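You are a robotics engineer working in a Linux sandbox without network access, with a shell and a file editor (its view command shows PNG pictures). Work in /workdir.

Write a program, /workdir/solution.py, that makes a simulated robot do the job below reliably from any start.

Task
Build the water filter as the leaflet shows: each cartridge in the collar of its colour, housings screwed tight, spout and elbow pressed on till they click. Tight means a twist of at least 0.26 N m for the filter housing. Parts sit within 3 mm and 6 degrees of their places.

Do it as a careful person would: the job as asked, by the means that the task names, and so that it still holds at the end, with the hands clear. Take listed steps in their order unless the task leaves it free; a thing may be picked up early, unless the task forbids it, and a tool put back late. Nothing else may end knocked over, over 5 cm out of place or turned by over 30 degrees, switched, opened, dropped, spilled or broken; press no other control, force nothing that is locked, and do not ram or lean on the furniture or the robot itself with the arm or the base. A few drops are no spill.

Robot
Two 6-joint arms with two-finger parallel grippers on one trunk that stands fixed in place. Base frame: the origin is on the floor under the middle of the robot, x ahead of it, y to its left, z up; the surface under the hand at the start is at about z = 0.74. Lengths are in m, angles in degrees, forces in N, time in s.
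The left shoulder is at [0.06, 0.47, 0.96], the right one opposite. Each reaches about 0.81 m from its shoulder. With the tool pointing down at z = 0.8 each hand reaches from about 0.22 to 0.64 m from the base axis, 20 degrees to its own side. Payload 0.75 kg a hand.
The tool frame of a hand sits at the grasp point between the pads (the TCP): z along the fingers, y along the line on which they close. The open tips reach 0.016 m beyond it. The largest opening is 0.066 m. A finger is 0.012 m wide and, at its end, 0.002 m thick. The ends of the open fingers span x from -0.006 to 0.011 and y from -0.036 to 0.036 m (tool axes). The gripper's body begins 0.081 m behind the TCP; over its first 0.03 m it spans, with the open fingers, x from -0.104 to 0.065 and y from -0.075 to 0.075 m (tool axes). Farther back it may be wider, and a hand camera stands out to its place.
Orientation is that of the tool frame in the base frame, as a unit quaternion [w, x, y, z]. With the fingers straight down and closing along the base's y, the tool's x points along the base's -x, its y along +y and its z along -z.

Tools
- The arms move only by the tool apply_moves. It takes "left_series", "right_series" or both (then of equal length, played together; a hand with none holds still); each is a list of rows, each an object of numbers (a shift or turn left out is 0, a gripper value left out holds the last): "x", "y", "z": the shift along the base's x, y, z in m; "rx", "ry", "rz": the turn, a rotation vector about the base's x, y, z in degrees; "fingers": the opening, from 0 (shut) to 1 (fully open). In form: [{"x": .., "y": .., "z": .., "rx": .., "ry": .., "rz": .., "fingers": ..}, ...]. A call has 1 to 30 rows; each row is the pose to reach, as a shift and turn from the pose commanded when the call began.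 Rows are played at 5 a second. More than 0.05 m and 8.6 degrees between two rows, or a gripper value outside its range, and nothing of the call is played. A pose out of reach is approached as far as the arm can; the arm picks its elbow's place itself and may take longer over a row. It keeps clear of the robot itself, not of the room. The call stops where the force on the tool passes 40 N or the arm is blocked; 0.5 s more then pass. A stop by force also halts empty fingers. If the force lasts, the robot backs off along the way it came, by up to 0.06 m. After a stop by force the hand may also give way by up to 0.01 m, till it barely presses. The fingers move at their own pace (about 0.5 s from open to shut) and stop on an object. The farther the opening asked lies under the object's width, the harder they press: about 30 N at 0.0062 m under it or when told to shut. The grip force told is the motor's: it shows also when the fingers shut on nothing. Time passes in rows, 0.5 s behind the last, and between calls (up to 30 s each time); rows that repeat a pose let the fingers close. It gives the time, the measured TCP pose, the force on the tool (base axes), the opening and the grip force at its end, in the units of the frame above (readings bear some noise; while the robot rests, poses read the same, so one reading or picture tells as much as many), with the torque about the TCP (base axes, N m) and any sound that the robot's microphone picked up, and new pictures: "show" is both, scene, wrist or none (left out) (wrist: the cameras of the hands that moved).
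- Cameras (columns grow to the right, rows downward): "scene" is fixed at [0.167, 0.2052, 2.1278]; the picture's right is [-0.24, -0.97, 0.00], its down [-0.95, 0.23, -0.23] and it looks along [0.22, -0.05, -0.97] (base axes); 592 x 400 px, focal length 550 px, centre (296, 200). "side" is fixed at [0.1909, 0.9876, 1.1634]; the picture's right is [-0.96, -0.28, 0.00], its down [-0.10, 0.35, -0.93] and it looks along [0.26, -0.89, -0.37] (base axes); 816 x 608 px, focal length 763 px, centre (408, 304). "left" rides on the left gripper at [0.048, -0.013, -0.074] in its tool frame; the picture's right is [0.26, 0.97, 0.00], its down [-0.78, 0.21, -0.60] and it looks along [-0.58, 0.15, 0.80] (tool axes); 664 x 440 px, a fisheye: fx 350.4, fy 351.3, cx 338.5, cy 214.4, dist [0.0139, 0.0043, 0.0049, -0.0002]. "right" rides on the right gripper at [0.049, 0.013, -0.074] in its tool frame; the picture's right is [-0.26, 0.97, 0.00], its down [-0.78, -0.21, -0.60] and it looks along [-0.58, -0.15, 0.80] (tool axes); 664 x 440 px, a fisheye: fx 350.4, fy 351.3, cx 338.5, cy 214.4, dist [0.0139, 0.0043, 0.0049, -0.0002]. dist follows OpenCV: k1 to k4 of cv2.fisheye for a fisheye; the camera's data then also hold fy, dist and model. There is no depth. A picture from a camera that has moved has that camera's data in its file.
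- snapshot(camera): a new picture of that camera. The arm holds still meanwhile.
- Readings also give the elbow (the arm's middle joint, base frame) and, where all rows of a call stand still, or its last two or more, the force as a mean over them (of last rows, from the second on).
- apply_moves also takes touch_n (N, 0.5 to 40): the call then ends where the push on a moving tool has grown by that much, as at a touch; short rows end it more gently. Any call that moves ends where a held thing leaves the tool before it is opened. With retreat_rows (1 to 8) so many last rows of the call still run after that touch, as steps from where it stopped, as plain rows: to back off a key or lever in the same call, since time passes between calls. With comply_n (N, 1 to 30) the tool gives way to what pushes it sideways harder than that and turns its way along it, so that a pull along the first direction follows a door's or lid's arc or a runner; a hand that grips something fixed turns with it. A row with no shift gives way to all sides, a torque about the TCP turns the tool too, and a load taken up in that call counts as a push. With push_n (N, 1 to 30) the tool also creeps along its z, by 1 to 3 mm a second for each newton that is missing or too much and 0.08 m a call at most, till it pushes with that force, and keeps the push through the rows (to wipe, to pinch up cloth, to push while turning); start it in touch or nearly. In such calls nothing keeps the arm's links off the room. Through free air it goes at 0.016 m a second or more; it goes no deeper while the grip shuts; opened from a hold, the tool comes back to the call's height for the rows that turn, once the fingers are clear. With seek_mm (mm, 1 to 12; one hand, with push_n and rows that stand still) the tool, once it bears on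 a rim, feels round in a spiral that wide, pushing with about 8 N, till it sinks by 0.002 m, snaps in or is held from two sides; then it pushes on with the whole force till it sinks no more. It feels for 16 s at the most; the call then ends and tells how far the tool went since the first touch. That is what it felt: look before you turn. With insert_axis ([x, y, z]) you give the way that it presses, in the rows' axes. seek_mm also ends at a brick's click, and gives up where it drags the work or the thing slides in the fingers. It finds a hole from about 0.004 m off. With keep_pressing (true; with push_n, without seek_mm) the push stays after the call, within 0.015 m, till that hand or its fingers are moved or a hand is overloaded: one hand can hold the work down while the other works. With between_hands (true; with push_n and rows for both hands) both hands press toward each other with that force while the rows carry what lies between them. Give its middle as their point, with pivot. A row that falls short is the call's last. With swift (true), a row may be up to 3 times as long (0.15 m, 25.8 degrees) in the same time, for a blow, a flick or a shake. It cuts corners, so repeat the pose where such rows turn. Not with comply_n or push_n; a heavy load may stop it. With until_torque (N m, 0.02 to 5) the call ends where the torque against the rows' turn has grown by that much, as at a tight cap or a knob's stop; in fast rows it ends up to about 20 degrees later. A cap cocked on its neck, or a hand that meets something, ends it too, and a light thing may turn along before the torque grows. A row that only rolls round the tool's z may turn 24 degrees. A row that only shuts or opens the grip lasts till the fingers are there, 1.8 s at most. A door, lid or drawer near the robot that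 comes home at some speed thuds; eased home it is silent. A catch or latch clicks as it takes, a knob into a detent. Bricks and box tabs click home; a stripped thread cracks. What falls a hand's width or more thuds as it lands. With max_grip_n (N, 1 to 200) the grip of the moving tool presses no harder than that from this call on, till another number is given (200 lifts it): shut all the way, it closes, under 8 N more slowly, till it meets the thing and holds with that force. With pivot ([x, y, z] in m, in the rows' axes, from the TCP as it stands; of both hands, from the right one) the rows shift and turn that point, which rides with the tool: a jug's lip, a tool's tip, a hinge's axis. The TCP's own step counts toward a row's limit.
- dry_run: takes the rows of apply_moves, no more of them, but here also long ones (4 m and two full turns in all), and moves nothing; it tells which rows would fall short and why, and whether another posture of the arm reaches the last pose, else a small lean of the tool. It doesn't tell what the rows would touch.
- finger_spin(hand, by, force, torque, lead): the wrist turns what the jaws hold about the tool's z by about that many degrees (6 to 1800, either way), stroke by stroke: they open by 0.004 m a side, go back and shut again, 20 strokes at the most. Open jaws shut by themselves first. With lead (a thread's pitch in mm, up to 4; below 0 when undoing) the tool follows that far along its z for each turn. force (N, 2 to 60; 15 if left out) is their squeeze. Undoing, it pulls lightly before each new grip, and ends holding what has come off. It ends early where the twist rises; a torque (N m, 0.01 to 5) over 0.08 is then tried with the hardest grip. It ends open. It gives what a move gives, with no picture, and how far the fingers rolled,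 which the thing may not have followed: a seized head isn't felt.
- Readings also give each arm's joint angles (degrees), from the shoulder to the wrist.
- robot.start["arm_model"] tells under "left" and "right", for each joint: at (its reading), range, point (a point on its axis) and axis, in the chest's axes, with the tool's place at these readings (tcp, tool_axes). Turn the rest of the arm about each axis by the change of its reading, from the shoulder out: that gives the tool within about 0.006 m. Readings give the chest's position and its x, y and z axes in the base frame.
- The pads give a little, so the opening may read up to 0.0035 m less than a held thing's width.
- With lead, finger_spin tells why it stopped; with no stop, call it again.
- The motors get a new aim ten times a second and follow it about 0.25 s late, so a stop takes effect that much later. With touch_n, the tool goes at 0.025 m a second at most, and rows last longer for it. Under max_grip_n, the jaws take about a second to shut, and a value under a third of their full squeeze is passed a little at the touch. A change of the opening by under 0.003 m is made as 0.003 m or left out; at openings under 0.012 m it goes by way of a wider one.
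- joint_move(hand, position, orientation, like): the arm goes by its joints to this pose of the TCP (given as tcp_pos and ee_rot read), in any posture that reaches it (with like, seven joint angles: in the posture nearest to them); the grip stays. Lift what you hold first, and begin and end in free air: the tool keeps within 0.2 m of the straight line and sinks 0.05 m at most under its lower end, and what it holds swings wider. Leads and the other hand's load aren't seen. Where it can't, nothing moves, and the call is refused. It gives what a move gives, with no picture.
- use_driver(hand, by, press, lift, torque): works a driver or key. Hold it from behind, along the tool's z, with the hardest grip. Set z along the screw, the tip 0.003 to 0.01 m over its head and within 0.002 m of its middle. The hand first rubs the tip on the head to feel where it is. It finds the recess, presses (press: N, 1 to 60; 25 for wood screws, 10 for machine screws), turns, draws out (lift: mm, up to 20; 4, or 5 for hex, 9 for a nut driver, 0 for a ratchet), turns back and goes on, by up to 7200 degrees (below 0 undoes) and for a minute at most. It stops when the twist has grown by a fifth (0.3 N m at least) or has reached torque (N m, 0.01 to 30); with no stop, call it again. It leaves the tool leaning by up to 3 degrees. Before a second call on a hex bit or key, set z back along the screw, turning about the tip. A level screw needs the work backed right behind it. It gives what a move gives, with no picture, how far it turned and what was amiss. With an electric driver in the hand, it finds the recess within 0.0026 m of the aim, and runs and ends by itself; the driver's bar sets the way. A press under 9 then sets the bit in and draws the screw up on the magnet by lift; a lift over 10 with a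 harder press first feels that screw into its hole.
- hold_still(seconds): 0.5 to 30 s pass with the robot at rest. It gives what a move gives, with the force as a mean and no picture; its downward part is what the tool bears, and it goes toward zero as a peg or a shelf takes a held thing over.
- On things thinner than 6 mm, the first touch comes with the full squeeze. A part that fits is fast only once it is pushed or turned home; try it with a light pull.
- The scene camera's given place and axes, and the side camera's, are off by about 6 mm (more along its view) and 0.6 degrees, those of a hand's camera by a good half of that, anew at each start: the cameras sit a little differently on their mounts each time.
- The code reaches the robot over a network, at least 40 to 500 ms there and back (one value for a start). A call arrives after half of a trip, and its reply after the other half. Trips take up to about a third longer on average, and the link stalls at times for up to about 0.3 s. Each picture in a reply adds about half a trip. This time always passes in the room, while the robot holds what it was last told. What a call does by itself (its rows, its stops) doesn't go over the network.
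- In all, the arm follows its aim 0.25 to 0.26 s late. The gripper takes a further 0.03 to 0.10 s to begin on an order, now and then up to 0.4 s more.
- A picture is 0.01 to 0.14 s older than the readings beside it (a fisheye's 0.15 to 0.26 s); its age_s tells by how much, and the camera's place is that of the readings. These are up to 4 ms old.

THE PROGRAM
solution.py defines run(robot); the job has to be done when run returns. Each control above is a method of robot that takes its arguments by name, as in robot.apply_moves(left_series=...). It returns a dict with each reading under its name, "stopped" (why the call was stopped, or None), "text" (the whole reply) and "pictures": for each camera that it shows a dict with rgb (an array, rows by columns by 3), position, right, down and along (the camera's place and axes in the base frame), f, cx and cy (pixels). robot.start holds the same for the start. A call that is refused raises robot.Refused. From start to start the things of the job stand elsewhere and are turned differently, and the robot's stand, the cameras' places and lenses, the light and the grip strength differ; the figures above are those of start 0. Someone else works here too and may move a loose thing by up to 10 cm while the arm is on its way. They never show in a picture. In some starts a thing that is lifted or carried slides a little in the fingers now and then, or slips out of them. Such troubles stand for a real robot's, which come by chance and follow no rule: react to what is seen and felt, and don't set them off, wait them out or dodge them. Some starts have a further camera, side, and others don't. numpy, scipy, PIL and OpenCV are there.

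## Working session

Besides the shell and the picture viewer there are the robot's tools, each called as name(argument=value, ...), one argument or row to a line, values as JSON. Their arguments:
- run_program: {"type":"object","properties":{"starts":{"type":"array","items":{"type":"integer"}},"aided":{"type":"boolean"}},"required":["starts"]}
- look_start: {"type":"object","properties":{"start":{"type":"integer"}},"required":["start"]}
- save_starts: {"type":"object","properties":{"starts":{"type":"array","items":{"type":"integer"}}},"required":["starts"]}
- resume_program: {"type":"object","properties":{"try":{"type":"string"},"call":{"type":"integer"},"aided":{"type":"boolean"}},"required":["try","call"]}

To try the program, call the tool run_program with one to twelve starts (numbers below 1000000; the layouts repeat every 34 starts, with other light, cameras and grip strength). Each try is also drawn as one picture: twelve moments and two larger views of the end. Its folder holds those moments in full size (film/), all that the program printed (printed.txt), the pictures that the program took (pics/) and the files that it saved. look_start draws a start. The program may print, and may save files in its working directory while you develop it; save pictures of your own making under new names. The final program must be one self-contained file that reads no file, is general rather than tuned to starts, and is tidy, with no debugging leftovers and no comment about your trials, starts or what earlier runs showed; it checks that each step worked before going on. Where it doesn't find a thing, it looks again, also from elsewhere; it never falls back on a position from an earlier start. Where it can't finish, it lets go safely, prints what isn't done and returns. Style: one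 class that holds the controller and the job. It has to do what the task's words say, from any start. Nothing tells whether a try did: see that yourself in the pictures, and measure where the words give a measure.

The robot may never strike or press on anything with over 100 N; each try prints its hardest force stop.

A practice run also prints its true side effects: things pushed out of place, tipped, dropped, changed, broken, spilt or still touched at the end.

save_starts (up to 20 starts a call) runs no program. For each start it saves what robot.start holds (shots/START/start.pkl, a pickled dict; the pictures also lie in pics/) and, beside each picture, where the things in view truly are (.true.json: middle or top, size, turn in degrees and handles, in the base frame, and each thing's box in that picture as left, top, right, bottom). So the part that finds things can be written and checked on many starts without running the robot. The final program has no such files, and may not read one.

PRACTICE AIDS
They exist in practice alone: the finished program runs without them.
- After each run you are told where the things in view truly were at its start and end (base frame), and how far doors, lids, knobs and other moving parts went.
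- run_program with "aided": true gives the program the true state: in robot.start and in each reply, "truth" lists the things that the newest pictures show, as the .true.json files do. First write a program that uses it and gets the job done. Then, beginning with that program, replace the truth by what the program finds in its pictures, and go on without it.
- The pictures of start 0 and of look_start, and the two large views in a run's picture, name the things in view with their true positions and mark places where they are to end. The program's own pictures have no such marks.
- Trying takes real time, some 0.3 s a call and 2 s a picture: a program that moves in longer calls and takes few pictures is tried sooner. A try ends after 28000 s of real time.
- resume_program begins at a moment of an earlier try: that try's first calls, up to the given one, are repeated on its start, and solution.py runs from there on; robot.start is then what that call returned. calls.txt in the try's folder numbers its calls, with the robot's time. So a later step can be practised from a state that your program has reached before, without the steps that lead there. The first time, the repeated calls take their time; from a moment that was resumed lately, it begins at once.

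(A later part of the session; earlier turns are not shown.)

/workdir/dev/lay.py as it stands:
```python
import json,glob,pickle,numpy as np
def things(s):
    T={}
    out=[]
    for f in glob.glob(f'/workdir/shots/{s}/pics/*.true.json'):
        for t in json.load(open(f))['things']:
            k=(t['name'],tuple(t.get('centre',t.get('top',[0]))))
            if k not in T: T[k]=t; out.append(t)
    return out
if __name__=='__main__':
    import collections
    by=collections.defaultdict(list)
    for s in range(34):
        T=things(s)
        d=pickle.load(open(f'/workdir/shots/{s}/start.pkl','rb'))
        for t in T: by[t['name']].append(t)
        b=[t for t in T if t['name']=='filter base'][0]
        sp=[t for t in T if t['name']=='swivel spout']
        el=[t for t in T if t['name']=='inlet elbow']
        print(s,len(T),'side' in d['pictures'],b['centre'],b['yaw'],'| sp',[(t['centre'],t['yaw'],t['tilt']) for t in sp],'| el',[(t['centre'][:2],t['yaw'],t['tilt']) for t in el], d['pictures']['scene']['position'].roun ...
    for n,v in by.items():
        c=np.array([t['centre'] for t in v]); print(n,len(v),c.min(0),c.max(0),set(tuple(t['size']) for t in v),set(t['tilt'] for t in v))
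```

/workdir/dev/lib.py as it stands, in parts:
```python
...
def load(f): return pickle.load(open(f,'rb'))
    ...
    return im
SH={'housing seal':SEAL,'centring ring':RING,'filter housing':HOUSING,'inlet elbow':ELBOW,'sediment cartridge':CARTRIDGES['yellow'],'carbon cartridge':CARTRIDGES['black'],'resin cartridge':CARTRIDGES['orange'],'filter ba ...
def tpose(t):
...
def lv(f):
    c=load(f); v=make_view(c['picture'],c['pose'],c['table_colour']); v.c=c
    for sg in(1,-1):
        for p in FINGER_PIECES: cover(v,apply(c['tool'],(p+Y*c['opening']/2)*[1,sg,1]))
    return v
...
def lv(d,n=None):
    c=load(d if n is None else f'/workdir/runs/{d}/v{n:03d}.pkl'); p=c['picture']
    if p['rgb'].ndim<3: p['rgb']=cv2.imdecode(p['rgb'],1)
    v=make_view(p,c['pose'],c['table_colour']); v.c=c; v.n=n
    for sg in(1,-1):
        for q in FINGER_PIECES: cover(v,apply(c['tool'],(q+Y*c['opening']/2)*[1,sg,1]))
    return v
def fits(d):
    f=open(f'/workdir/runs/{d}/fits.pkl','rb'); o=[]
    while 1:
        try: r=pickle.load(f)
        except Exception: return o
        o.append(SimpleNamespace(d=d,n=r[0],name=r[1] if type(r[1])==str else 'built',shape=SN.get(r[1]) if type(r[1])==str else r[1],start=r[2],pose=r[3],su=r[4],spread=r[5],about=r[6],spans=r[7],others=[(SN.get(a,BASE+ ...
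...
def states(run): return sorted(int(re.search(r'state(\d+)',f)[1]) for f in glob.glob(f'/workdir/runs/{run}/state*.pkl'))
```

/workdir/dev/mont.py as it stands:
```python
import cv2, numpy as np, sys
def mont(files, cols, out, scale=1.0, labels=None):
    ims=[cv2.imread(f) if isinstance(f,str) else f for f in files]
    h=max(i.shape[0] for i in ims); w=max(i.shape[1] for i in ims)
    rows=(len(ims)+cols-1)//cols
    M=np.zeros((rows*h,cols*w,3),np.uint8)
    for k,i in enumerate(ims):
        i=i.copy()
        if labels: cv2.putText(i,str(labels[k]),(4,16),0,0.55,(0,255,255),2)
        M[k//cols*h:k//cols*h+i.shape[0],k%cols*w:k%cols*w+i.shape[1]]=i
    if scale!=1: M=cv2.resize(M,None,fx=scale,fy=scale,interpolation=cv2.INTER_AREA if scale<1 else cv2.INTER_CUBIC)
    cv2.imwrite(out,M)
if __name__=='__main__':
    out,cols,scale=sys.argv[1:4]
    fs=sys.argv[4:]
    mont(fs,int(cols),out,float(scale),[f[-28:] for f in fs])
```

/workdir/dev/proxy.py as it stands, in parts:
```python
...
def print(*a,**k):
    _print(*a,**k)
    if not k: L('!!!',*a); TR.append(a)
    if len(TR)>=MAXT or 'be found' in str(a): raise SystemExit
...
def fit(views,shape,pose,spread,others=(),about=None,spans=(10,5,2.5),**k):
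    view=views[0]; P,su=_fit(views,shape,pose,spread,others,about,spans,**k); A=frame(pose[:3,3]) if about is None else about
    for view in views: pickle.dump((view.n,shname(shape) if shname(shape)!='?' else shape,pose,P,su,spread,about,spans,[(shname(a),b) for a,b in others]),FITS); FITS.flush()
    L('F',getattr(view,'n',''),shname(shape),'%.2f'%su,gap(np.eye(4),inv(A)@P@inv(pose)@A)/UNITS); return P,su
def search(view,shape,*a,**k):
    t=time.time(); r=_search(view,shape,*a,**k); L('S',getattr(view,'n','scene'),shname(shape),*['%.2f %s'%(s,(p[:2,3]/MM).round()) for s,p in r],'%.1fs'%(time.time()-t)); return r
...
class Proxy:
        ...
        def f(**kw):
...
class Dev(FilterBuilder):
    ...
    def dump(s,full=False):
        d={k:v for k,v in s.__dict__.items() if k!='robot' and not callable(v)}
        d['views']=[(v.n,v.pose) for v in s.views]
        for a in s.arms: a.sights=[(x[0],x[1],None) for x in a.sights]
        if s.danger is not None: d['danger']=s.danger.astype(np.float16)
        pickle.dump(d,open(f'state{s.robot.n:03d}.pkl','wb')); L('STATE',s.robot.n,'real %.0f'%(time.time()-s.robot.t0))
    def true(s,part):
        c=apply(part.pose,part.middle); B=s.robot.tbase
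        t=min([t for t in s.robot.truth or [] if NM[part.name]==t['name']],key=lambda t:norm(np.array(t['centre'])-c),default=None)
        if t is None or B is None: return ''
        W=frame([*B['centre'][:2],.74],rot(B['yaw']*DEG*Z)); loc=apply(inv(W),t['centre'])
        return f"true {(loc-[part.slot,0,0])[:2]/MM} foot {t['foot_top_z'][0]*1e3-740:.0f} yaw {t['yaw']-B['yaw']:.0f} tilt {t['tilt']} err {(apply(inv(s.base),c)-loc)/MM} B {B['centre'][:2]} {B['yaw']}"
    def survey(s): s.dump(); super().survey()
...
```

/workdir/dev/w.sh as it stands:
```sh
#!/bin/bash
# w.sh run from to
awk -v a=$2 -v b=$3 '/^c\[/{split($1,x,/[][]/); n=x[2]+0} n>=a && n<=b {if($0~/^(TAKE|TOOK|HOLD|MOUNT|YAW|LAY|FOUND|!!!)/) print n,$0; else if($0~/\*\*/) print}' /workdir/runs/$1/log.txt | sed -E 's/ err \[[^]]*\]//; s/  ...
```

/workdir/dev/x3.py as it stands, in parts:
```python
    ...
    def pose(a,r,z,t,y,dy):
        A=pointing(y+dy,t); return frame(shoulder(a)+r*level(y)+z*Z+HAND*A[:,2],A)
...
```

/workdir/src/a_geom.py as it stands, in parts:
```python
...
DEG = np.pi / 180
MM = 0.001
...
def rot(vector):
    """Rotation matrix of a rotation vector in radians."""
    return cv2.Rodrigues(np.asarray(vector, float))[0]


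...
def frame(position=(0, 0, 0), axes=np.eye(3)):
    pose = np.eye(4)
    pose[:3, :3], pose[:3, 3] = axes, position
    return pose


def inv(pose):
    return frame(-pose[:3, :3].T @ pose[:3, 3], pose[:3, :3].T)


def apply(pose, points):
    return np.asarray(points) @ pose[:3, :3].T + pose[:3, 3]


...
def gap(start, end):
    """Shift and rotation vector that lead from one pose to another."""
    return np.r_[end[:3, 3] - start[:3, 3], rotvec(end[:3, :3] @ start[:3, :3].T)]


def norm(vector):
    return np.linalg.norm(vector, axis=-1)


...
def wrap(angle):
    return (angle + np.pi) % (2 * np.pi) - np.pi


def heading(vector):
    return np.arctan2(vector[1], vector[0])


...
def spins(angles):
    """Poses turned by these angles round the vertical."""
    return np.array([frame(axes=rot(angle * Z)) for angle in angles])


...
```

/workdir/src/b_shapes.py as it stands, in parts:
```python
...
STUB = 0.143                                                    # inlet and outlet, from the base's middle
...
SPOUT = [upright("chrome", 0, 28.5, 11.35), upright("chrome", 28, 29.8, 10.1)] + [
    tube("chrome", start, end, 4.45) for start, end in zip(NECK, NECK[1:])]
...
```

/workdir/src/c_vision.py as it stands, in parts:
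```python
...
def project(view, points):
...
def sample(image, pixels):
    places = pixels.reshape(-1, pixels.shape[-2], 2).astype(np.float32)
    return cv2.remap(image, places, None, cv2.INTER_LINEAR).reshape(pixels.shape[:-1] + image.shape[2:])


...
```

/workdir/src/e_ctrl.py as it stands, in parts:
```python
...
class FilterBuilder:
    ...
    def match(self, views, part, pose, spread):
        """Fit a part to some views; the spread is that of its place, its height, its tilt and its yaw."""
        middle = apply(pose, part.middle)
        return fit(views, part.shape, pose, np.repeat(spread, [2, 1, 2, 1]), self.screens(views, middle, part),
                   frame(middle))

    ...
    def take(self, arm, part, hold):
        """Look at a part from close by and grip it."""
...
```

```bash
cd /workdir && dev/w.sh 049_start28 745 778 140; awk "/^c\[760\]/,/^c\[776\]/" runs/049_start28/log.txt | grep -v "^YAW\|^MOUNT\|^TOOK" | cut -c1-130
```

```text
746 TOOK w8.5 true [26.8 13. ] foot 29 yaw 118 tilt 4 B [0.486, 0.058] -91.0
751 MOUNT spout True [-0.4 -0. 0.9 3.6 -0.7 2.4] true [0.5 -29.5] foot 28 yaw -1 tilt 4 B [0.486, 0.058] -91.0
751 YAW spout 2.3 False true [0.5 -29.5] foot 28 yaw -1 tilt 4 B [0.486, 0.058] -91.0
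751 TAKE spout right tilt -47 z21 [29. 56. -14. 68. 43. 65.]
765 TOOK w22.1 true [-0.5 -29.5] foot 28 yaw -1 tilt 4 B [0.486, 0.058] -91.0
767 YAW spout 1.8 False true [-0.5 -25.5] foot 34 yaw -3 tilt 1 B [0.486, 0.058] -91.0
c[771] r 2 t1618 6.3s [480.7 -90.8 791.2] F [0. 2. 15.] Mz -0.04 w22.1/33 ** heard: snap
776 MOUNT spout True [-0.4 -0.2 -1.1 0. -0.6 -1.8] true [-2.5 -25.6] foot 30 yaw -5 tilt 0 B [0.486, 0.058] -91.0
776 YAW spout -1.8 True true [-2.5 -25.6] foot 30 yaw -5 tilt 0 B [0.486, 0.058] -91.0
776 TAKE elbow left tilt 35 z20 [-22. 49. -0. -21. 72. 156.]
c[760] r 1 t1604 0.9s [479.4 -90.2 793.1] F [-7. -5. 2.] Mz 0.11 w34.1/0
c[761] r 1 t1605 1.3s [480.2 -90. 793.1] F [-6. -4. 3.] Mz 0.11 w34.1/0
c[762] r 1 t1606 1.0s [480.3 -89.8 793.2] F [-4. -1. 3.] Mz 0.11 w34.1/0
c[763] r 3 t1608 1.1s [477.7 -90.5 793.3] F [-5. -4. 2.] Mz 0.13 w34.1/0
c[764] r 1 t1609 0.9s [479.3 -90.2 793.8] F [-9. -5. 4.] Mz 0.02 w34.1/0
go 10 [0.5 1. 0.9 -0. -0.1 -0.1]
c[765] r 1 200 t1610 2.8s [479.8 -90.3 793.7] F [-2. -1. 3.] Mz -0.01 w22.1/33
c[766] r 3 t1612 4.3s [480.4 -90.9 796.4] F [12. 8. -8.] Mz 0.24 w22.1/33
c[767] snap right 3.1s
F 767 spout 0.91 [0.9 -2.5 -0.7 1.2 -0.2 1.2]
c[768] r 2 t1614 5.6s [480.1 -91. 795.7] F [6. 6. 3.] Mz 0.09 w22.1/33
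c[769] r 2 t1615 5.4s [480.3 -91.1 793.2] F [-4. 1. 8.] Mz -0.12 w22.1/33
c[770] r 2 t1617 5.6s [480.4 -91.1 792.8] F [7. 6. 12.] Mz 0.08 w22.1/33
c[771] r 2 t1618 6.3s [480.7 -90.8 791.2] F [0. 2. 15.] Mz -0.04 w22.1/33 ** heard: snap
c[772] r 2 t1619 5.9s [480.6 -90.8 791.3] F [7. 6. 4.] Mz 0.08 w22.1/33
c[773] r 1 200 t1621 5.2s [480.6 -90.8 791.3] F [-2. -1. 0.] Mz -0.03 w34.1/0
c[774] r 5 t1623 1.9s [478.5 -128.2 824.9] F [8. 5. -6.] Mz -0.2 w34.1/0
LETGO spout 2
c[775] r 15 t1627 3.2s [451.8 -79.6 994.4] F [-10. -11. -4.] Mz 0.1 w66.0/0
c[776] snap right 1.9s
```

```bash
cd /workdir && n=$(awk '/^c\[/{split($1,x,/[][]/); n=x[2]} /^TAKE housing/{print n; exit}' runs/049_start25/log.txt); dev/w.sh 049_start25 $n 850 160 | grep -v "torque grew" | sed -E 's/ yaw [-0-9]+//'
```

```text
137 MOUNT black cartridge True [-1.4 -0.1 -0.6 -0.1 0.7 60. ] true [0. 0.] foot 26 tilt 0 B [0.548, 0.141] -90.0
137 TAKE housing left tilt 65 z104 [-27. 77. -59. -63. 18. 69.]
142 TOOK w55.0 true [-3. 164.] foot 0 tilt 0 B [0.548, 0.141] -90.0
142 LAY [410. 220. 740.]
145 HOLD housing tilt 0.1 true [-162. -139.] foot 17 tilt 0 B [0.548, 0.141] -90.0
150 TAKE yellow cartridge left tilt 35 z90 [-15. 69. -55. 0. 42. -1.]
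156 TOOK w39.1 true [-57. 182.] foot 0 tilt 0 B [0.548, 0.141] -90.0
158 HOLD yellow cartridge tilt 0.1 true [-0. -1.] foot 60 tilt 0 B [0.548, 0.141] -90.0
166 MOUNT yellow cartridge True [0.3 0.4 -0.1 0. -0.2 89.8] true [-0. 0.] foot 26 tilt 0 B [0.548, 0.141] -90.0
166 TAKE orange cartridge left tilt 24 z90 [-21. 37. 1. 25. 64. -124.]
171 TOOK w39.6 true [-340. -92.] foot 0 tilt 0 B [0.548, 0.141] -90.0
173 HOLD orange cartridge tilt 0.6 true [1. -1.] foot 57 tilt 0 B [0.548, 0.141] -90.0
193 MOUNT orange cartridge True [-0.6 -0. -0.1 0. 1. 45.1] true [-0. 1.] foot 26 tilt 0 B [0.548, 0.141] -90.0
193 TAKE centring ring left tilt 0 z7 [-48. 65. -40. -0. 64. -3.]
199 TOOK w44.6 true [157. -118.] foot 0 tilt 0 B [0.548, 0.141] -90.0
201 HOLD centring ring tilt 0.9 true [-2. 4.] foot 156 tilt 0 B [0.548, 0.141] -90.0
210 MOUNT centring ring True [-0.7 -0.9 0.7 -2.3 1.7 59.8] true [-0. -1.] foot 126 tilt 0 B [0.548, 0.141] -90.0
210 TAKE centring ring left tilt -24 z9 [-58. 71. -48. 21. 51. 126.]
215 TOOK w44.9 true [178. -100.] foot 0 tilt 0 B [0.548, 0.141] -90.0
217 HOLD centring ring tilt 1.6 true [-1. -1.] foot 140 tilt 1 B [0.548, 0.141] -90.0
232 MOUNT centring ring True [0.5 1.1 -2.1 -1.4 -1. -45.2] true [-1. 0.] foot 126 tilt 0 B [0.548, 0.141] -90.0
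232 TAKE centring ring left tilt 32 z9 [-60. 72. -48. -0. 34. 0.]
234 !!! Trying again: the centring ring has shifted.
234 TAKE centring ring left tilt -29 z9 [-63. 76. -56. 14. 43. 155.]
242 TOOK w44.2 true [176. -151.] foot 0 tilt 0 B [0.548, 0.141] -90.0
244 HOLD centring ring tilt 8.0 true [-0. 1.] foot 143 tilt 9 B [0.548, 0.141] -90.0
264 MOUNT centring ring True [-0.7 0.2 0.5 -1. -1. -104.6] true [-0. 1.] foot 126 tilt 0 B [0.548, 0.141] -90.0
264 TAKE housing left tilt 0 z104 [-35. 35. -4. 0. 59. 25.]
269 TOOK w54.5 true [1. -135.] foot 0 tilt 1 B [0.548, 0.141] -90.0
271 HOLD housing tilt 0.9 true [2. -2.] foot 151 tilt 1 B [0.548, 0.141] -90.0
300 MOUNT housing False [-5.3 7. 4. -0.3 -0.5 -44.8] true [-2. 2.] foot 30 tilt 7 B [0.548, 0.141] -90.0
304 MOUNT housing False [-4.4 5.9 2.9 -0.4 -0.9 -44.4] true [-2. 2.] foot 30 tilt 7 B [0.548, 0.141] -90.0
304 !!! Trying again: the housing isn't in its place.
304 TAKE housing left tilt -1 z104 [-25. 56. -48. -1. 82. -56.]
309 TOOK w55.2 true [-2. 2.] foot 30 tilt 7 B [0.548, 0.141] -90.0
309 YAW housing 120.8 False true [-2. 2.] foot 30 tilt 7 B [0.548, 0.141] -90.0
322 MOUNT housing False [-4.3 4.7 3.8 -0.7 0.4 120.3] true [-2. 2.] foot 31 tilt 7 B [0.548, 0.141] -90.0
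326 MOUNT housing False [-5.4 5.9 3.7 -1. 0.2 120.6] true [-2. 2.] foot 31 tilt 7 B [0.548, 0.141] -90.0
326 !!! Trying again: the housing isn't in its place.
326 TAKE housing left tilt -1 z104 [-25. 56. -48. -1. 82. -56.]
332 TOOK w55.2 true [-3. 2.] foot 31 tilt 7 B [0.548, 0.141] -90.0
332 YAW housing 120.9 False true [-3. 2.] foot 31 tilt 7 B [0.548, 0.141] -90.0
346 MOUNT housing False [-3.6 3.8 4.5 -1.1 0.5 121. ] true [-2. 2.] foot 31 tilt 7 B [0.548, 0.141] -90.0
350 MOUNT housing False [-5.3 6.1 3.2 -0.7 0.1 121.3] true [-2. 2.] foot 31 tilt 7 B [0.548, 0.141] -90.0
350 !!! Trying again: the housing isn't in its place.
350 TAKE housing left tilt -1 z104 [-25. 56. -47. -1. 82. -57.]
356 TOOK w55.2 true [-3. 2.] foot 31 tilt 7 B [0.548, 0.141] -90.0
356 YAW housing 121.4 False true [-3. 2.] foot 31 tilt 7 B [0.548, 0.141] -90.0
369 MOUNT housing True [0.4 -1.9 5.9 0. -0.1 122.6] true [-0. -1.] foot 37 tilt 0 B [0.548, 0.141] -90.0
369 TAKE housing left tilt 0 z104 [-26. 53. -42. 0. 79. -134.]
383 TOOK w55.2 true [-0. -1.] foot 37 tilt 0 B [0.548, 0.141] -90.0
407 MOUNT housing True [0.8 -0.4 0.4 0.4 -0.5 -101.3] true [-0. -1.] foot 32 tilt 0 B [0.548, 0.141] -90.0
409 TAKE housing right tilt 55 z104 [34. 72. -55. 28. 20. -33.]
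424 TOOK w54.5 true [171. 114.] foot 0 tilt 0 B [0.548, 0.141] -90.0
424 LAY [410. 140. 740.]
426 HOLD housing tilt 0.2 true [0. -137.] foot 20 tilt 1 B [0.548, 0.141] -90.0
431 TAKE housing left tilt 12 z104 [-43. 37. -6. -1. 47. 2.]
437 TOOK w55.2 true [5. -135.] foot 0 tilt 0 B [0.548, 0.141] -90.0
437 !!! Trying again: the housing didn't go in.
437 LAY [410. 60. 740.]
439 HOLD housing tilt 0.2 true [81. -138.] foot 17 tilt 0 B [0.548, 0.141] -90.0
444 TAKE housing left tilt -12 z104 [-46. 63. -54. -9. 89. -45.]
452 TOOK w54.5 true [82. -138.] foot 0 tilt 0 B [0.548, 0.141] -90.0
455 HOLD housing tilt 0.2 true [1. 2.] foot 150 tilt 4 B [0.548, 0.141] -90.0
c[470] l 3 6 4 [0, 0, -1] t954 42.9s [550.2 141.1 989.8] F [7. -4. 14.] Mz -0.11 w54.5/29 ** first touch: [0.005, 0.0003, -0.0014]
472 HOLD housing tilt 0.3 true [6. 7.] foot 136 tilt 3 B [0.548, 0.141] -90.0
c[487] l 3 6 4 [0, 0, -1] t992 49.4s [546.6 145.8 890.7] F [10. -5. 3.] Mz 0.06 w54.5/30 ** first touch: [0.0029, 0.006, -0.1015]
c[489] l 1 t995 4.3s [567.7 145.1 871.8] F [1. -0. 3.] Mz 0.04 w55.2/30 ** stopped in row 1 (left hand): the force on the tool passed its limit at 40 N (the rea
500 MOUNT housing True [1. -0.8 6.1 -0. 0. -89.9] true [0. -2.] foot 36 tilt 2 B [0.548, 0.141] -90.0
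500 TAKE housing left tilt 12 z104 [-38. 62. -60. 11. 83. -69.]
509 TOOK w54.7 true [0. 0.] foot 37 tilt 0 B [0.548, 0.141] -90.0
584 MOUNT housing True [-0.4 -0.7 0.7 0.1 -0. -173.5] true [0. 0.] foot 32 tilt 0 B [0.548, 0.141] -90.0
586 TAKE housing right tilt 24 z104 [30. 65. -54. -14. 59. 35.]
596 TOOK w55.2 true [239. 90.] foot 0 tilt 1 B [0.548, 0.141] -90.0
596 LAY [410. 100. 740.]
598 HOLD housing tilt 0.7 true [-43. -138.] foot 18 tilt 1 B [0.548, 0.141] -90.0
603 TAKE housing left tilt 35 z104 [-42. 34. 7. -34. 18. 47.]
609 TOOK w54.5 true [-40. -136.] foot 0 tilt 0 B [0.548, 0.141] -90.0
611 HOLD housing tilt 0.6 true [4. 0.] foot 158 tilt 0 B [0.548, 0.141] -90.0
641 MOUNT housing True [-0.5 -0.8 0.2 0. -0.2 45.2] true [-0. 0.] foot 32 tilt 0 B [0.547, 0.141] -90.0
641 TAKE housing left tilt 24 z104 [-45. 64. -58. 18. 68. -50.]
656 TOOK w54.5 true [1. 0.] foot 33 tilt 0 B [0.547, 0.141] -90.0
849 MOUNT housing True [-0.7 -3.3 -0.6 0.2 0.1 -33.5] true [0.1 0.3] foot 32 tilt 0 B [0.54, 0.141] -93.0
```

```bash
cd /workdir/dev && cat vc.py v.py | head -40; python3 v.py 2 1 049_28:776,767; awk "/^c\[283\]/,/^c\[300\]/" ../runs/049_start25/log.txt | cut -c1-110;  awk "/^c\[317\]/,/^c\[322\]/" ../runs/049_start25/log.txt | cut -c1-110
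```

```text
# usage: vc.py cols zoom size name run:n,n ...  (crops round the last fit of that name)
exec(open('/workdir/dev/lib.py').read())
import os; os.system("rm -f /workdir/dev/a.png"); ims=[];lab=[]
for a in sys.argv[4:]:
    if ':' not in a: name=a; continue
    d,ns=a.split(':'); d=d.replace('_','_start'); F=fits(d)
    for n in map(int,ns.split(',')):
        v=lv(d,n); f=max([f for f in F if f.n==n and f.name==name],key=lambda f:f.su); ims.append(draw(v,[(f.shape,f.pose)],float(sys.argv[2]),(int(sys.argv[3]),)*2,spacing=.014)); lab.append(f'{d[9:]}:{n} {f.su:.2f}')
mont(ims,int(sys.argv[1]),'/workdir/dev/a.png',1,lab)
# usage: v.py cols scale run:n,n,n ...
exec(open('/workdir/dev/lib.py').read())
import os; os.system("rm -f /workdir/dev/a.png"); ims=[];lab=[]
for a in sys.argv[3:]:
    d,ns=a.split(':'); d=d.replace('_','_start') if 'start' not in d else d; F=fits(d)
    for n in map(int,ns.split(',')):
        v=lv(d,n); ims.append(draw(v,[(f.shape,f.pose,(0,255,0) if f.su>.5 else (255,0,255)) for f in F if f.n==n and f.shape],float(sys.argv[2]),spacing=.02)); lab.append(f'{d[9:]}:{n}')
mont(ims,int(sys.argv[1]),'/workdir/dev/a.png',1,lab)
c[283] l 1 t574 2.7s [540.8 217.9 992.8] F [5. -3. -3.] Mz 0.09 w54.5/29
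go 12 [-1.4 1.4 -2.2 0.3 0.2 0.1]
c[284] l 5 t576 5.0s [541.5 215.8 982.9] F [17. -8. 3.] Mz 0.09 w54.5/30
c[285] l 7 t578 7.6s [542.5 215.1 895.1] F [2. -2. 2.] Mz 0.09 w54.5/30
c[286] l 1 t579 2.6s [542.3 216.4 892.2] F [4. -2. 2.] Mz 0.1 w54.5/30
c[287] l 1 t580 2.7s [542.2 216.6 891.9] F [4. -2. 2.] Mz 0.1 w54.5/30
c[288] l 1 t582 3.7s [542.3 216.6 891.9] F [5. -3. 3.] Mz 0.04 w54.5/30
c[289] l 3 t583 4.7s [541.3 216.8 891.9] F [12. -5. 5.] Mz -0.01 w54.5/30
c[290] l 1 t584 3.6s [541.3 216.8 891.9] F [1. -0. 0.] Mz 0.08 w54.5/30
c[291] l 1 t585 2.7s [541.1 216.8 892. ] F [-7. 2. -0.] Mz 0.15 w54.5/30
c[292] l 1 t586 4.0s [540.8 218.1 892. ] F [-12. 6. -2.] Mz 0.09 w54.5/30
c[293] l 3 t588 5.5s [541.8 215.5 894.4] F [4. -2. 1.] Mz 0.07 w54.5/30
c[294] l 1 t589 3.3s [540.1 217.4 894. ] F [-13. 6. -2.] Mz 0.1 w54.5/30
c[295] l 1 t590 3.1s [542.5 216.2 893.9] F [2. -2. 0.] Mz 0.03 w54.5/30
c[296] l 1 t591 3.0s [542.7 216.6 893.8] F [2. -2. 1.] Mz 0.07 w54.5/31
go 12 [1.2 -0.5 -1.2 -0. -0.3 0.1]
c[297] l 2 t592 4.5s [541.7 217.1 892.2] F [-6. 3. 1.] Mz 0.0 w54.5/30
c[298] l 1 200 t594 5.0s [541.7 217.2 892.1] F [-2. 1. 1.] Mz 0.06 w66.0/0
c[299] l 5 t595 1.5s [542.8 216. 948.5] F [0. 1. -5.] Mz -0.03 w66.0/0
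LETGO housing 2
c[300] snap left 1.8s
c[317] l 1 t631 4.0s [551.5 223.9 893.1] F [-1. 2. -0.] Mz 0.07 w55.0/30
c[318] l 3 t632 6.0s [551. 222.9 898. ] F [0. 0. 2.] Mz 0.11 w55.0/30
c[319] l 1 t633 3.4s [550.2 223.5 893.1] F [0. 1. 2.] Mz 0.05 w55.0/30
go 10 [0.3 0.4 -0.1 0.1 0.1 -0.1]
c[320] l 1 200 t634 2.7s [550. 223.4 892.8] F [-4. 2. 1.] Mz 0.05 w66.0/0
c[321] l 5 t636 2.6s [551.9 221.4 948.5] F [6. -2. -4.] Mz -0.01 w66.0/0
LETGO housing 2
c[322] snap left 1.9s
```

View /workdir/dev/a.png

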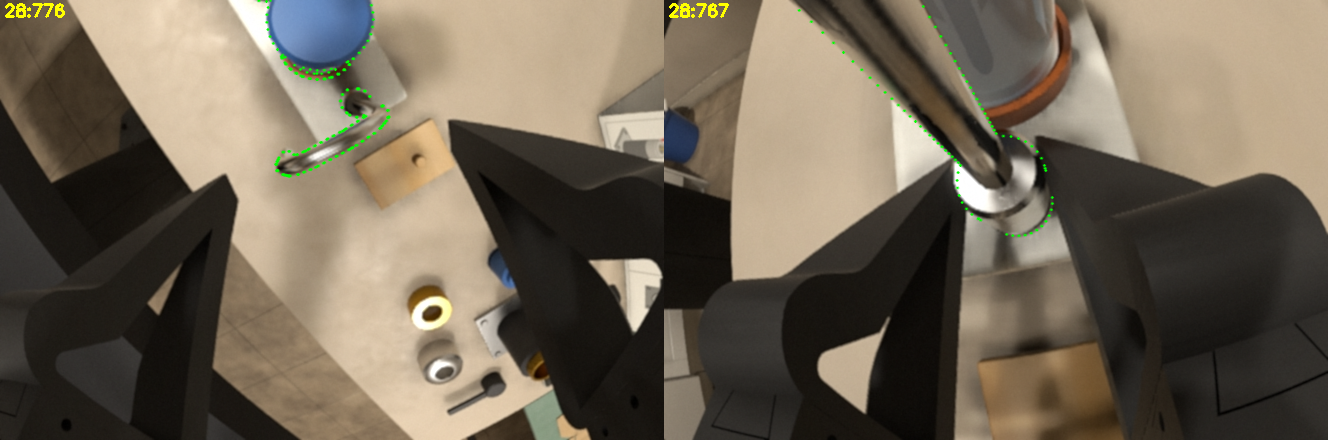

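```bash
cd /workdir/dev && cat > t51.py <<'EOF'
from lib import *
for run in sorted(glob.glob('/workdir/runs/04[1-9]_*')):
    run=run.split('/')[-1]; log=open(f'/workdir/runs/{run}/log.txt').read(); n=0; out=[]
    st=states(run)
    if not st: continue
    b0=load(f'/workdir/runs/{run}/state{st[0]:03d}.pkl')['base']; B0=re.search(r' B \[.*\] ([-\d.]+)',log)
    if not B0: continue
    for l in log.split('\n'):
        if l.startswith('c['): n=int(l[2:l.index(']')])
        m=re.match(r'MOUNT (spout|elbow) True \[.* ([-\d.]+) ?\] true .* yaw ([-\d]+) tilt (\d+).* B .*\] ([-\d.]+)',l)
        if m and int(m[4])<9 and abs(int(m[3]))<12:
            c=load(f'/workdir/runs/{run}/v{n:03d}.pkl')
            out.append('%s%s%d:%.1f(%.1f)'%(m[1][0],c['hand'][0],n,wrap((float(m[2])-int(m[3]))*DEG)/DEG,heading(c['base'][:3,0])/DEG-float(m[5])))
    if out: print(run,'%.1f'%(heading(b0[:3,0])/DEG-float(B0[1])),*out[:7])
EOF
python3 t51.py
```

```text
041_start12 -0.7 sr559:0.0(-0.2) sr574:0.8(-0.4) el639:-0.3(-0.5)
041_start14 0.2 sr551:0.5(0.3) sr573:0.7(0.3) el602:-0.3(0.2)
042_start13 -0.0 sr588:0.9(-0.0) sr613:1.1(-0.2) sr633:1.1(-0.2) sr654:0.4(-0.2) sr671:0.7(-0.2) sr688:1.0(-0.1) sr708:1.0(-0.2)
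042_start15 -1.3 sl498:4.1(-0.7) sr518:-0.3(-0.5) el551:-1.3(-0.4) el570:-1.5(-0.3)
045_start13 0.0 sr583:2.2(-0.1) sr603:2.4(-0.2) el667:-1.4(0.1) el685:-1.5(0.0) el705:-1.9(0.0)
046_start16 0.4 sr516:1.6(0.3) sr534:2.0(0.2) el564:-2.0(0.1) el585:-2.4(0.2)
046_start17 0.5 sl555:-0.2(0.4) sr578:-1.0(0.4) el616:-2.6(0.9) el635:-0.8(0.6)
046_start18 0.5 sr645:1.2(0.0) sr669:0.0(1.2) el742:0.1(-0.1)
047_start20 -0.3 sr713:0.4(0.1) sr731:0.5(-0.0) el770:-0.7(0.2) el795:-0.4(0.2) el817:-0.8(0.3)
047_start22 0.1 sr736:1.1(0.4) sr754:3.3(0.3) el799:-1.7(0.3) el820:-1.6(0.3)
047_start23 0.9 sr566:0.3(0.2) sr590:1.7(0.2) el636:-1.1(0.6) el653:-1.0(0.7)
048_start19 -0.6 sr616:0.8(-0.3) sr642:0.8(-0.3) el687:-1.1(-0.4) el707:-0.6(-0.2)
048_start21 1.0 sr638:-1.3(0.9) sr760:-1.0(0.9) sr913:0.0(1.0) sr933:3.7(0.9) el975:-0.4(-0.0) el994:-0.5(0.2)
048_start24 0.5 sr536:4.8(0.5) sr555:1.2(0.4) el601:-1.0(0.6) el626:-2.2(0.5)
048_start9 0.5 sl511:1.5(0.3) sr532:1.2(0.3) el588:-2.1(0.8)
049_start25 0.4 sr953:-0.8(0.2) sl977:0.2(0.2)
049_start27 -0.7 sr616:0.6(-0.1) sr642:0.9(-0.1) el707:-0.9(-0.2)
049_start28 0.1 sr751:3.4(0.0) sr776:3.2(-0.1) el843:-0.9(0.1) el861:-0.7(-0.1)
```

```bash
cd /workdir/dev && cat > t52.py <<'EOF'
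from lib import *
D=[]
for run in sorted(glob.glob('/workdir/runs/04[1-9]_*')):
    run=run.split('/')[-1]; log=open(f'/workdir/runs/{run}/log.txt').read(); n=0; FF=fits(run); k=0
    for l in log.split('\n'):
        if l.startswith('c['): n=int(l[2:l.index(']')])
        m=re.match(r'MOUNT (spout|elbow) True \[.* ([-\d.]+) ?\] true .* yaw ([-\d]+) tilt (\d+).* B .*\] ([-\d.]+)',l)
        if m and int(m[4])<9 and abs(int(m[3]))<12 and k<5:
            k+=1; f=max([f for f in FF if f.n==n and f.name==m[1]],key=lambda f:f.su); b=[f for f in FF if f.n==n and f.name=='built'][0]
            D.append((run,n,m[1],int(m[3]),f,b))
pickle.dump(D,open('yawset.pkl','wb'))
for run,n,name,ty,f,b in D:
    if name!='spout': continue
    v=lv(run,n); rel=lambda B,P: wrap(heading((inv(B)@P)[:3,0])-ty*DEG)/DEG
    B2,s2=fit([v],b.shape,b.pose,[3,3,1,.2,.2,3],b.others)
    ys=[rel(b.pose,fit([v],SPOUT,f.pose@spins([a*DEG])[0],f.spread,f.others,f.about)[0]) for a in (-6,-3,0,3,6)]
    print(run,n,'%.1f'%rel(b.pose,f.pose),'%.2f'%f.su,'free base %.1f'%(gap(b.pose,B2)[5]/DEG),np.round(ys,1))
EOF
python3 t52.py; python3 vc.py 4 3 440 spout 049_28:751,776 048_24:536 048_21:933
```

```text
041_start12 559 -0.0 1.00 free base -0.0 [-0.2 -0.1 -0.5 -0.6 -0.2]
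041_start12 574 0.8 0.91 free base 0.0 [0.9 1.2 1.4 1.1 0.9]
041_start14 551 0.5 0.95 free base -0.0 [0.8 0.8 0.4 0.7 0.7]
041_start14 573 0.7 0.91 free base 0.0 [0.5 0.7 0.6 0.6 0.4]
042_start13 588 0.9 0.88 free base 0.0 [1.1 1.4 1.5 1.3 0.9]
042_start13 613 1.1 1.04 free base 0.0 [0.8 0.9 1.  0.8 0.7]
042_start13 633 1.1 1.05 free base 0.0 [0.9 0.6 0.5 0.7 0.7]
042_start13 654 0.4 1.06 free base 0.1 [0.4 0.9 1.4 1.1 1.2]
042_start13 671 0.7 1.09 free base 0.1 [0.7 1.  0.6 0.6 0.7]
042_start15 498 4.1 0.95 free base 0.0 [3.8 3.9 3.4 3.3 4.1]
042_start15 518 -0.3 0.99 free base -0.1 [-0.6 -1.2 -1.  -0.5 -0.3]
045_start13 583 2.2 0.86 free base 0.0 [2.2 2.5 2.6 2.6 2.4]
045_start13 603 2.4 1.01 free base 0.1 [2.3 2.1 2.3 2.2 2. ]
046_start16 516 1.7 0.91 free base 0.0 [1.4 1.7 1.5 1.4 1.5]
046_start16 534 2.0 1.11 free base -0.0 [2.2 1.9 1.9 2.1 1.7]
046_start17 555 -0.2 0.91 free base 0.0 [0.3 0.2 0.2 0.2 0.5]
046_start17 578 -1.0 0.95 free base 0.1 [-0.8 -0.6 -0.7 -0.7  0.1]
046_start18 645 1.2 0.87 free base 0.0 [0.7 0.8 0.8 0.6 0.5]
046_start18 669 0.0 0.81 free base 0.0 [-0.2  0.3  0.1 -0.2  0.3]
047_start20 713 0.4 1.02 free base -0.0 [0.4 0.5 0.6 0.7 0.4]
047_start20 731 0.5 0.95 free base -0.0 [0.3 0.7 0.4 0.4 1. ]
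047_start22 736 1.0 1.00 free base -0.0 [1.1 1.2 1.2 1.  1.1]
047_start22 754 3.3 0.88 free base 0.0 [3.5 4.1 4.3 3.4 4.6]
047_start23 566 0.3 0.90 free base 0.0 [0.5 0.8 0.7 0.6 0.7]
047_start23 590 1.7 0.95 free base 0.0 [1.9 1.5 1.8 1.7 1.9]
048_start19 616 0.8 0.88 free base -0.1 [2.5 2.8 2.6 2.5 0.9]
048_start19 642 0.8 0.97 free base -0.0 [0.6 0.5 0.4 1.1 0.8]
048_start21 638 -1.3 0.95 free base -0.0 [-1.  -1.  -0.7 -0.5 -0.8]
048_start21 760 -1.0 0.91 free base -0.0 [-1.3 -1.1 -1.4 -1.1 -1.2]
048_start21 913 -0.0 0.95 free base 0.0 [ 0.   0.3  0.1 -0.  -0.1]
048_start21 933 3.7 0.84 free base -0.0 [3.3 3.8 3.7 3.6 3.3]
048_start24 536 4.8 0.77 free base -0.0 [2.8 3.3 3.4 3.5 3.8]
048_start24 555 1.2 0.88 free base 0.0 [0.8 0.8 1.3 1.  0.7]
048_start9 511 1.5 0.97 free base 0.0 [ 0.3 -0.4 -0.1 -0.5 -0.2]
048_start9 532 1.2 1.00 free base 0.1 [1.5 1.2 1.3 1.4 1.3]
049_start25 953 -0.8 1.09 free base -0.0 [-0.8 -0.7 -0.8 -0.5 -0.7]
049_start25 977 0.2 0.99 free base -0.0 [0.6 0.6 0.3 0.4 0.6]
049_start27 616 0.6 1.06 free base -0.1 [0.5 0.4 0.6 0.8 0.7]
049_start27 642 0.9 1.03 free base -0.1 [0.8 0.7 0.7 1.  0.8]
049_start28 751 3.3 0.79 free base -0.0 [1.8 2.1 1.7 2.5 2. ]
049_start28 776 3.2 0.90 free base -0.0 [3.2 2.8 2.6 3.6 3.7]
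```

View /workdir/dev/a.png

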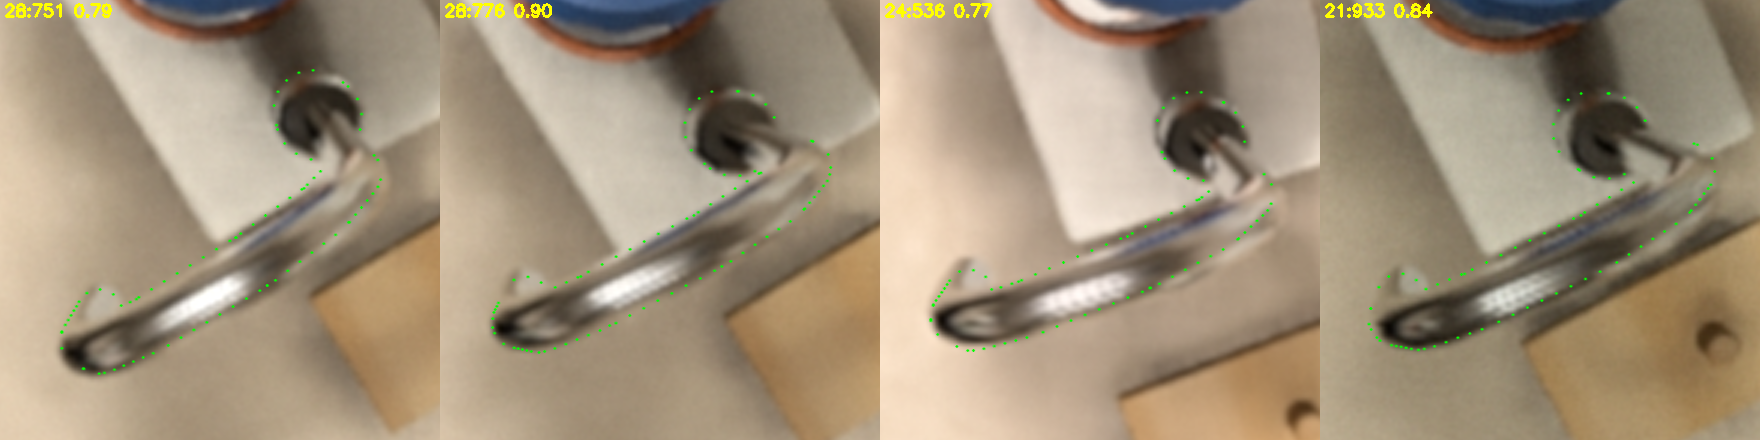

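```bash
cd /workdir/dev && cat > t53.py <<'EOF'
from lib import *
D=load('yawset.pkl'); R=[]
for run,n,name,ty,f,b in D:
    v=lv(run,n); rel=lambda B,P: wrap(heading((inv(B)@P)[:3,0])-ty*DEG)/DEG
    sg=1 if name=='spout' else -1; eye=apply(inv(b.pose),v.pose[:3,3]); res=[]
    for side in (1,-1):
        xs=sg*np.linspace(.03,.158,60); P=np.c_[xs,0*xs+side*.046,0*xs+.026]
        best=(0,0,0)
        g=v.log.mean(2)
        for a in np.arange(-4,4.01,.2):
          for o in np.arange(-3,3.01,.25):
            Q=P+((xs-xs.mean())*a*DEG+o*MM)[:,None]*Y
            p1,p2=(project(v,apply(b.pose,Q+k*.0008*Y)) for k in (1,-1)); ok=sample(v.open,p1)>.99
            sc=norm((sample(v.log,p1)-sample(v.log,p2))[ok].sum(0))
            if sc>best[0]: best=(sc,a,o)
        res+=best
    a=res[1] if res[0]>res[3] else res[4]
    R.append((sg,rel(b.pose,f.pose),a)); print(run[:3],run[9:],n,name[0],v.c['hand'][0],'%.1f'%rel(b.pose,f.pose),'%.1f %.1f'%(res[1],res[4]),end=' | ')
R=np.array(R)
for sg in (1,-1):
    r=R[R[:,0]==sg]; print('\n',r[:,1].mean(),r[:,1].std(),r[:,2].mean(),r[:,2].std(),(r[:,1]-r[:,2]).std())
EOF
python3 t53.py
```

```text
041 12 559 s r -0.0 -0.2 -0.4 | 041 12 574 s r 0.8 -0.6 -0.2 | 041 12 639 e l -0.3 0.0 -0.2 | 041 14 551 s r 0.5 0.2 0.0 | 041 14 573 s r 0.7 -0.2 -0.2 | 041 14 602 e l -0.3 0.0 0.0 | 042 13 588 s r 0.9 -0.2 -0.2 | 042 13 613 s r 1.1 0.4 -0.2 | 042 13 633 s r 1.1 0.6 -0.2 | 042 13 654 s r 0.4 -0.2 -0.2 | 042 13 671 s r 0.7 0.4 -0.2 | 042 15 498 s l 4.1 -0.2 -0.2 | 042 15 518 s r -0.3 0.6 -0.2 | 042 15 551 e l -1.3 0.2 0.0 | 042 15 570 e l -1.5 0.2 0.0 | 045 13 583 s r 2.2 0.2 -0.2 | 045 13 603 s r 2.4 0.4 -0.2 | 045 13 667 e l -1.4 0.0 0.0 | 045 13 685 e l -1.5 0.0 0.4 | 045 13 705 e l -1.9 0.0 0.2 | 046 16 516 s r 1.7 0.8 0.0 | 046 16 534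 s r 2.0 0.2 0.4 | 046 16 564 e l -2.0 0.0 0.2 | 046 16 585 e l -2.4 0.2 0.0 | 046 17 555 s l -0.2 -0.2 0.4 | 046 17 578 s r -1.0 0.4 -0.2 | 046 17 616 e l -2.6 0.0 -0.2 | 046 17 635 e l -0.8 0.0 -0.2 | 046 18 645 s r 1.2 -0.6 -0.4 | 046 18 669 s r 0.0 -0.8 -0.6 | 046 18 742 e l 0.1 0.0 -0.2 | 047 20 713 s r 0.4 0.4 0.0 | 047 20 731 s r 0.5 1.4 0.0 | 047 20 770 e l -0.7 0.0 0.0 | 047 20 795 e l -0.4 0.0 0.0 | 047 20 817 e l -0.8 0.0 0.0 | 047 22 736 s r 1.0 0.2 0.0 | 047 22 754 s r 3.3 0.2 -0.2 | 047 22 799 e l -1.7 0.0 -0.4 | 047 22 820 e l -1.6 0.0 -0.2 | 047 23 566 s r 0.3 -0.2 -0.2 | 047 23 590 s r 1.7 0.6 -0.2 | 047 23 636 e l -1.1 0.0 0.0 | 047 23 653 e l -1.0 0.0 -0.2 | 048 19 616 s r 0.8 -0.4 0.2 | 048 19 642 s r 0.8 -1.2 0.2 | 048 19 687 e l -1.1 0.0 0.0 | 048 19 707 e l -0.6 0.0 0.4 | 048 21 638 s r -1.3 0.6 0.0 | 048 21 760 s r -1.0 1.0 0.2 | 048 21 913 s r -0.0 1.0 0.2 | 048 21 933 s r 3.7 0.6 0.0 | 048 21 975 e l -0.4 0.0 -0.2 | 048 24 536 s r 4.8 -0.6 0.2 | 048 24 555 s r 1.2 -2.0 -0.2 | 048 24 601 e l -1.1 0.0 0.4 | 048 24 626 e l -2.2 0.0 0.2 | 048 9 511 s l 1.5 -0.2 0.2 | 048 9 532 s r 1.2 -0.2 -0.2 | 048 9 588 e l -2.1 0.0 -0.2 | 049 25 953 s r -0.8 0.6 0.0 | 049 25 977 s l 0.2 0.0 1.2 | 049 27 616 s r 0.6 0.2 0.0 | 049 27 642 s r 0.9 -0.6 0.0 | 049 27 707 e l -0.9 0.2 0.2 | 049 28 751 s r 3.3 0.2 0.2 | 049 28 776 s r 3.2 0.0 0.2 | 049 28 843 e l -0.9 0.0 0.2 | 049 28 861 e l -0.7 0.0 0.2 | 
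 1.087420464863122 1.3761028333075365 -0.0829268292682892 0.1974254277546154 1.354774857376288

 -1.1874035729708388 0.679086684054787 0.02857142857143215 0.06998542122237658 0.6970724098795146
```

```bash
cd /workdir/dev && cat > t54.py <<'EOF'
from lib import *
D=load('yawset.pkl'); R={0:[],1:[]}
SPOUT2=list(SPOUT)
for run,n,name,ty,f,b in D:
    if name!='spout': continue
    v=lv(run,n); rel=lambda P: wrap(heading((inv(b.pose)@P)[:3,0])-ty*DEG)/DEG
    t=[t for t in v.c['truth'] if t['name']=='swivel spout'][0]; loose=int(t['tilt']>1)
    start=b.pose@frame([STUB,0,.03])@spins([heading((inv(b.pose)@f.pose)[:3,0])])[0]@frame(axes=rot(3.3*loose*DEG*X))
    row=[rel(f.pose)]
    for sp in ([.8,.8,1,2,2,10],[.8,.8,1,.7,.7,10],[.5,.5,.5,.2,.2,10],[.3,.3,.3,.1,.1,10],[.1,.1,.1,.03,.03,10]):
        P,su=fit([v],SPOUT,start,sp,f.others,f.about); row.append(rel(P))
        P,su=fit([v],SPOUT2,P,sp,f.others,f.about,spans=(3,2.5)); row.append(rel(P))
    R[loose].append(row)
for k,r in R.items(): r=np.array(r); print(k,len(r)); print(r.mean(0)); print(r.std(0)); print(abs(r).max(0))
EOF
python3 t54.py
```

```text
0 21
[ 1.18  0.98  1.37  1.05  1.37  0.89  1.09  0.57  0.78 -0.05  0.01]
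[1.17 1.11 1.02 1.15 1.05 0.92 0.76 0.79 0.72 0.59 0.55]
[3.73 3.4  3.85 3.13 3.85 2.41 2.61 1.87 2.2  1.42 0.85]
1 20
[0.99 0.55 0.79 0.59 0.83 0.44 0.57 0.45 0.46 0.27 0.25]
[1.56 1.26 1.23 1.22 1.21 0.87 0.88 0.98 0.83 1.51 1.38]
[4.75 3.77 3.28 3.31 3.22 2.27 2.45 2.4  1.94 3.04 3.15]
```

```bash
cd /workdir/dev && cat > t55.py <<'EOF'
from lib import *
import collections
D=load('yawset.pkl'); R=collections.defaultdict(list)
for run,n,name,ty,f,b in D:
    v=lv(run,n); rel=lambda P: wrap(heading((inv(b.pose)@P)[:3,0])-ty*DEG)/DEG
    t=[t for t in v.c['truth'] if t['name'].endswith(name)][0]; loose=int(t['tilt']>1 and name=='spout')
    start=b.pose@frame([STUB*(1 if name=='spout' else -1),0,.03])@spins([heading((inv(b.pose)@f.pose)[:3,0])])[0]@frame(axes=rot(3.3*loose*DEG*X))
    row=[rel(f.pose),f.su]
    for k in (.5,.25,.1):
        P,su=fit([v],f.shape,start,[k,k,k,k*.4,k*.4,10],f.others,f.about); row+=[rel(P),su-f.su]
    R[name,loose].append(row)
for k,r in R.items(): r=np.array(r); print(k,len(r)); print(r.mean(0)); print(r.std(0)); print(abs(r).max(0))
EOF
python3 t55.py; awk "/^c\[656\]/,/^c\[849\]/" ../runs/049_start25/log.txt | grep "^c\[[0-9]*\] l" | awk '{z=""; for(i=1;i<=NF;i++) if($i=="Mz") m=$(i+1); if($4=="200") printf "\n%s G ",$1; else if($3>2 && $4=="0.35") printf "[%s:%s%s] ",$3,m,($0~/grew/)?"!":""; else if($3==2) printf "%s ",m}'
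```

```text
('spout', 1) 20
[ 0.99  0.93  0.65 -0.17  0.25 -0.2   0.16 -0.23]
[1.56 0.08 1.08 0.08 1.25 0.09 1.5  0.09]
[4.75 1.09 2.42 0.33 2.94 0.44 3.72 0.42]
('spout', 0) 21
[ 1.18  0.97  0.88 -0.19  0.27 -0.23 -0.09 -0.27]
[1.17 0.08 0.61 0.08 0.53 0.09 0.52 0.11]
[3.73 1.11 2.15 0.32 1.32 0.39 0.93 0.47]
('elbow', 0) 28
[-1.19  0.88 -0.9  -0.09 -0.88 -0.13 -0.84 -0.15]
[0.68 0.08 0.65 0.08 0.64 0.11 0.67 0.12]
[2.62 1.   2.69 0.24 2.49 0.31 2.51 0.36]

c[656] G [17:0.22] 
c[658] G 
c[670] G [17:0.19] 
c[672] G 
c[678] G [17:0.21] 
c[680] G 
c[688] G [17:0.22] 
c[690] G 
c[700] G [17:0.15] 
c[702] G 
c[708] G [17:0.16] 
c[710] G 
c[724] G [17:0.1] 
c[726] G 
c[741] G [12:0.25] [6:0.24] 
c[744] G 
c[759] G [30:0.2] 
c[761] G 
c[776] G [30:0.2] 
c[778] G 
c[793] G [30:0.2] 
c[795] G 
c[803] G [30:0.2] 
c[805] G 
c[820] G [30:0.16] 
c[822] G 
c[837] G [30:0.18] 
c[839] G 
c[844] G [30:-0.65!] 0.7 
c[847] G 
```

```bash
cd /workdir/dev && cat > t56.py <<'EOF'
from lib import *
# per housing: total commanded strokes and truth progress
for run in sys.argv[1:]:
  for run in sorted(glob.glob(f'/workdir/runs/{run}*')):
    log=open(run+'/log.txt').read().split('\n'); n=0; on=False
    for i,l in enumerate(log):
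        if l.startswith('c['): n=int(l[2:l.index(']')])
        if l.startswith('TAKE housing'): take=l; out=[]; on=False; slot=float(l.split()[4])
        if l.startswith('TOOK'): took=re.search(r'foot \S+',l); took=took and took[0]
        if re.match(r'c\[\d+\] . \d+ 0.35',l): on=True
        if on and 'snap ' in l and l.startswith('c[') and l.split()[1]=='snap':
            c=load(f'{run}/v{n:03d}.pkl'); P=apply(c['base'],[slot,0,.09])
            t=min([t for t in c['truth'] if t['name']=='filter housing'],key=lambda t:norm(t['centre']-P)); out.append('%d/%.0f'%(t['yaw'],t['foot_top_z'][0]*1e3-740))
        if l.startswith('MOUNT housing') and on: print(run[-11:],' '.join(take.split()[5:7]),took,*out); on=False
EOF
python3 t56.py 048 049
```

```text
048_start19 tilt -0 foot 37 112/35 -149/33 -14/32
048_start19 tilt 0 foot 37 59/35 161/33 -49/32
048_start19 tilt 24 foot 37 -121/36 109/35 -20/34 -151/33 78/32 -1/32
048_start21 tilt -0 foot 37 -123/35 -23/33 125/32
048_start21 tilt -0 foot 37 -89/35 11/33 160/32
048_start21 tilt 24 foot 37 -15/36 -147/35 82/34 -48/33 -177/32 106/32
048_start24 tilt 12 foot 37 133/35 -127/33 24/32
048_start24 tilt -0 foot 37 105/35 -154/33 -4/32
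048_start24 tilt 0 foot 37 39/35 139/33 -72/32
/048_start9 tilt -0 foot 37 70/35 171/33 -37/32
/048_start9 tilt -0 foot 37 87/35 -173/33 -22/32
/048_start9 tilt 0 foot 37 175/35 -84/33 63/32
049_start25 tilt 0 foot 37 -83/35 18/33 165/32
049_start25 tilt 12 foot 37 -45/36 -176/35 54/34 -76/33 156/32 72/32
049_start25 tilt 24 foot 33 -98/32 176/32 89/32 2/32 -84/32 -170/32 103/37 16/36 -73/35 -162/35 111/34 23/34 -65/33 -152/32 135/32
049_start26 tilt 24 foot 37 -93/36 137/35 8/34 -123/33 107/32 30/32
049_start26 tilt -0 foot 37 48/35 148/33 -63/32
049_start26 tilt -0 foot 37 134/35 -126/33 25/32
049_start27 tilt 24 foot 37 -55/36 172/35 40/34 -91/33 139/32 66/32
049_start27 tilt -0 foot 37 40/35 139/33 -73/32
049_start27 tilt -0 foot 37 -51/35 48/33 -163/32
049_start28 tilt 24 foot 37 32/36 -55/36 -143/35 128/35 40/34 -48/33 -138/33 135/32 98/32
049_start28 tilt 0 foot 37 -119/35 -20/33 130/32
049_start28 tilt 24 foot 37 -33/36 -163/35 65/34 -64/34 165/33 68/32
```

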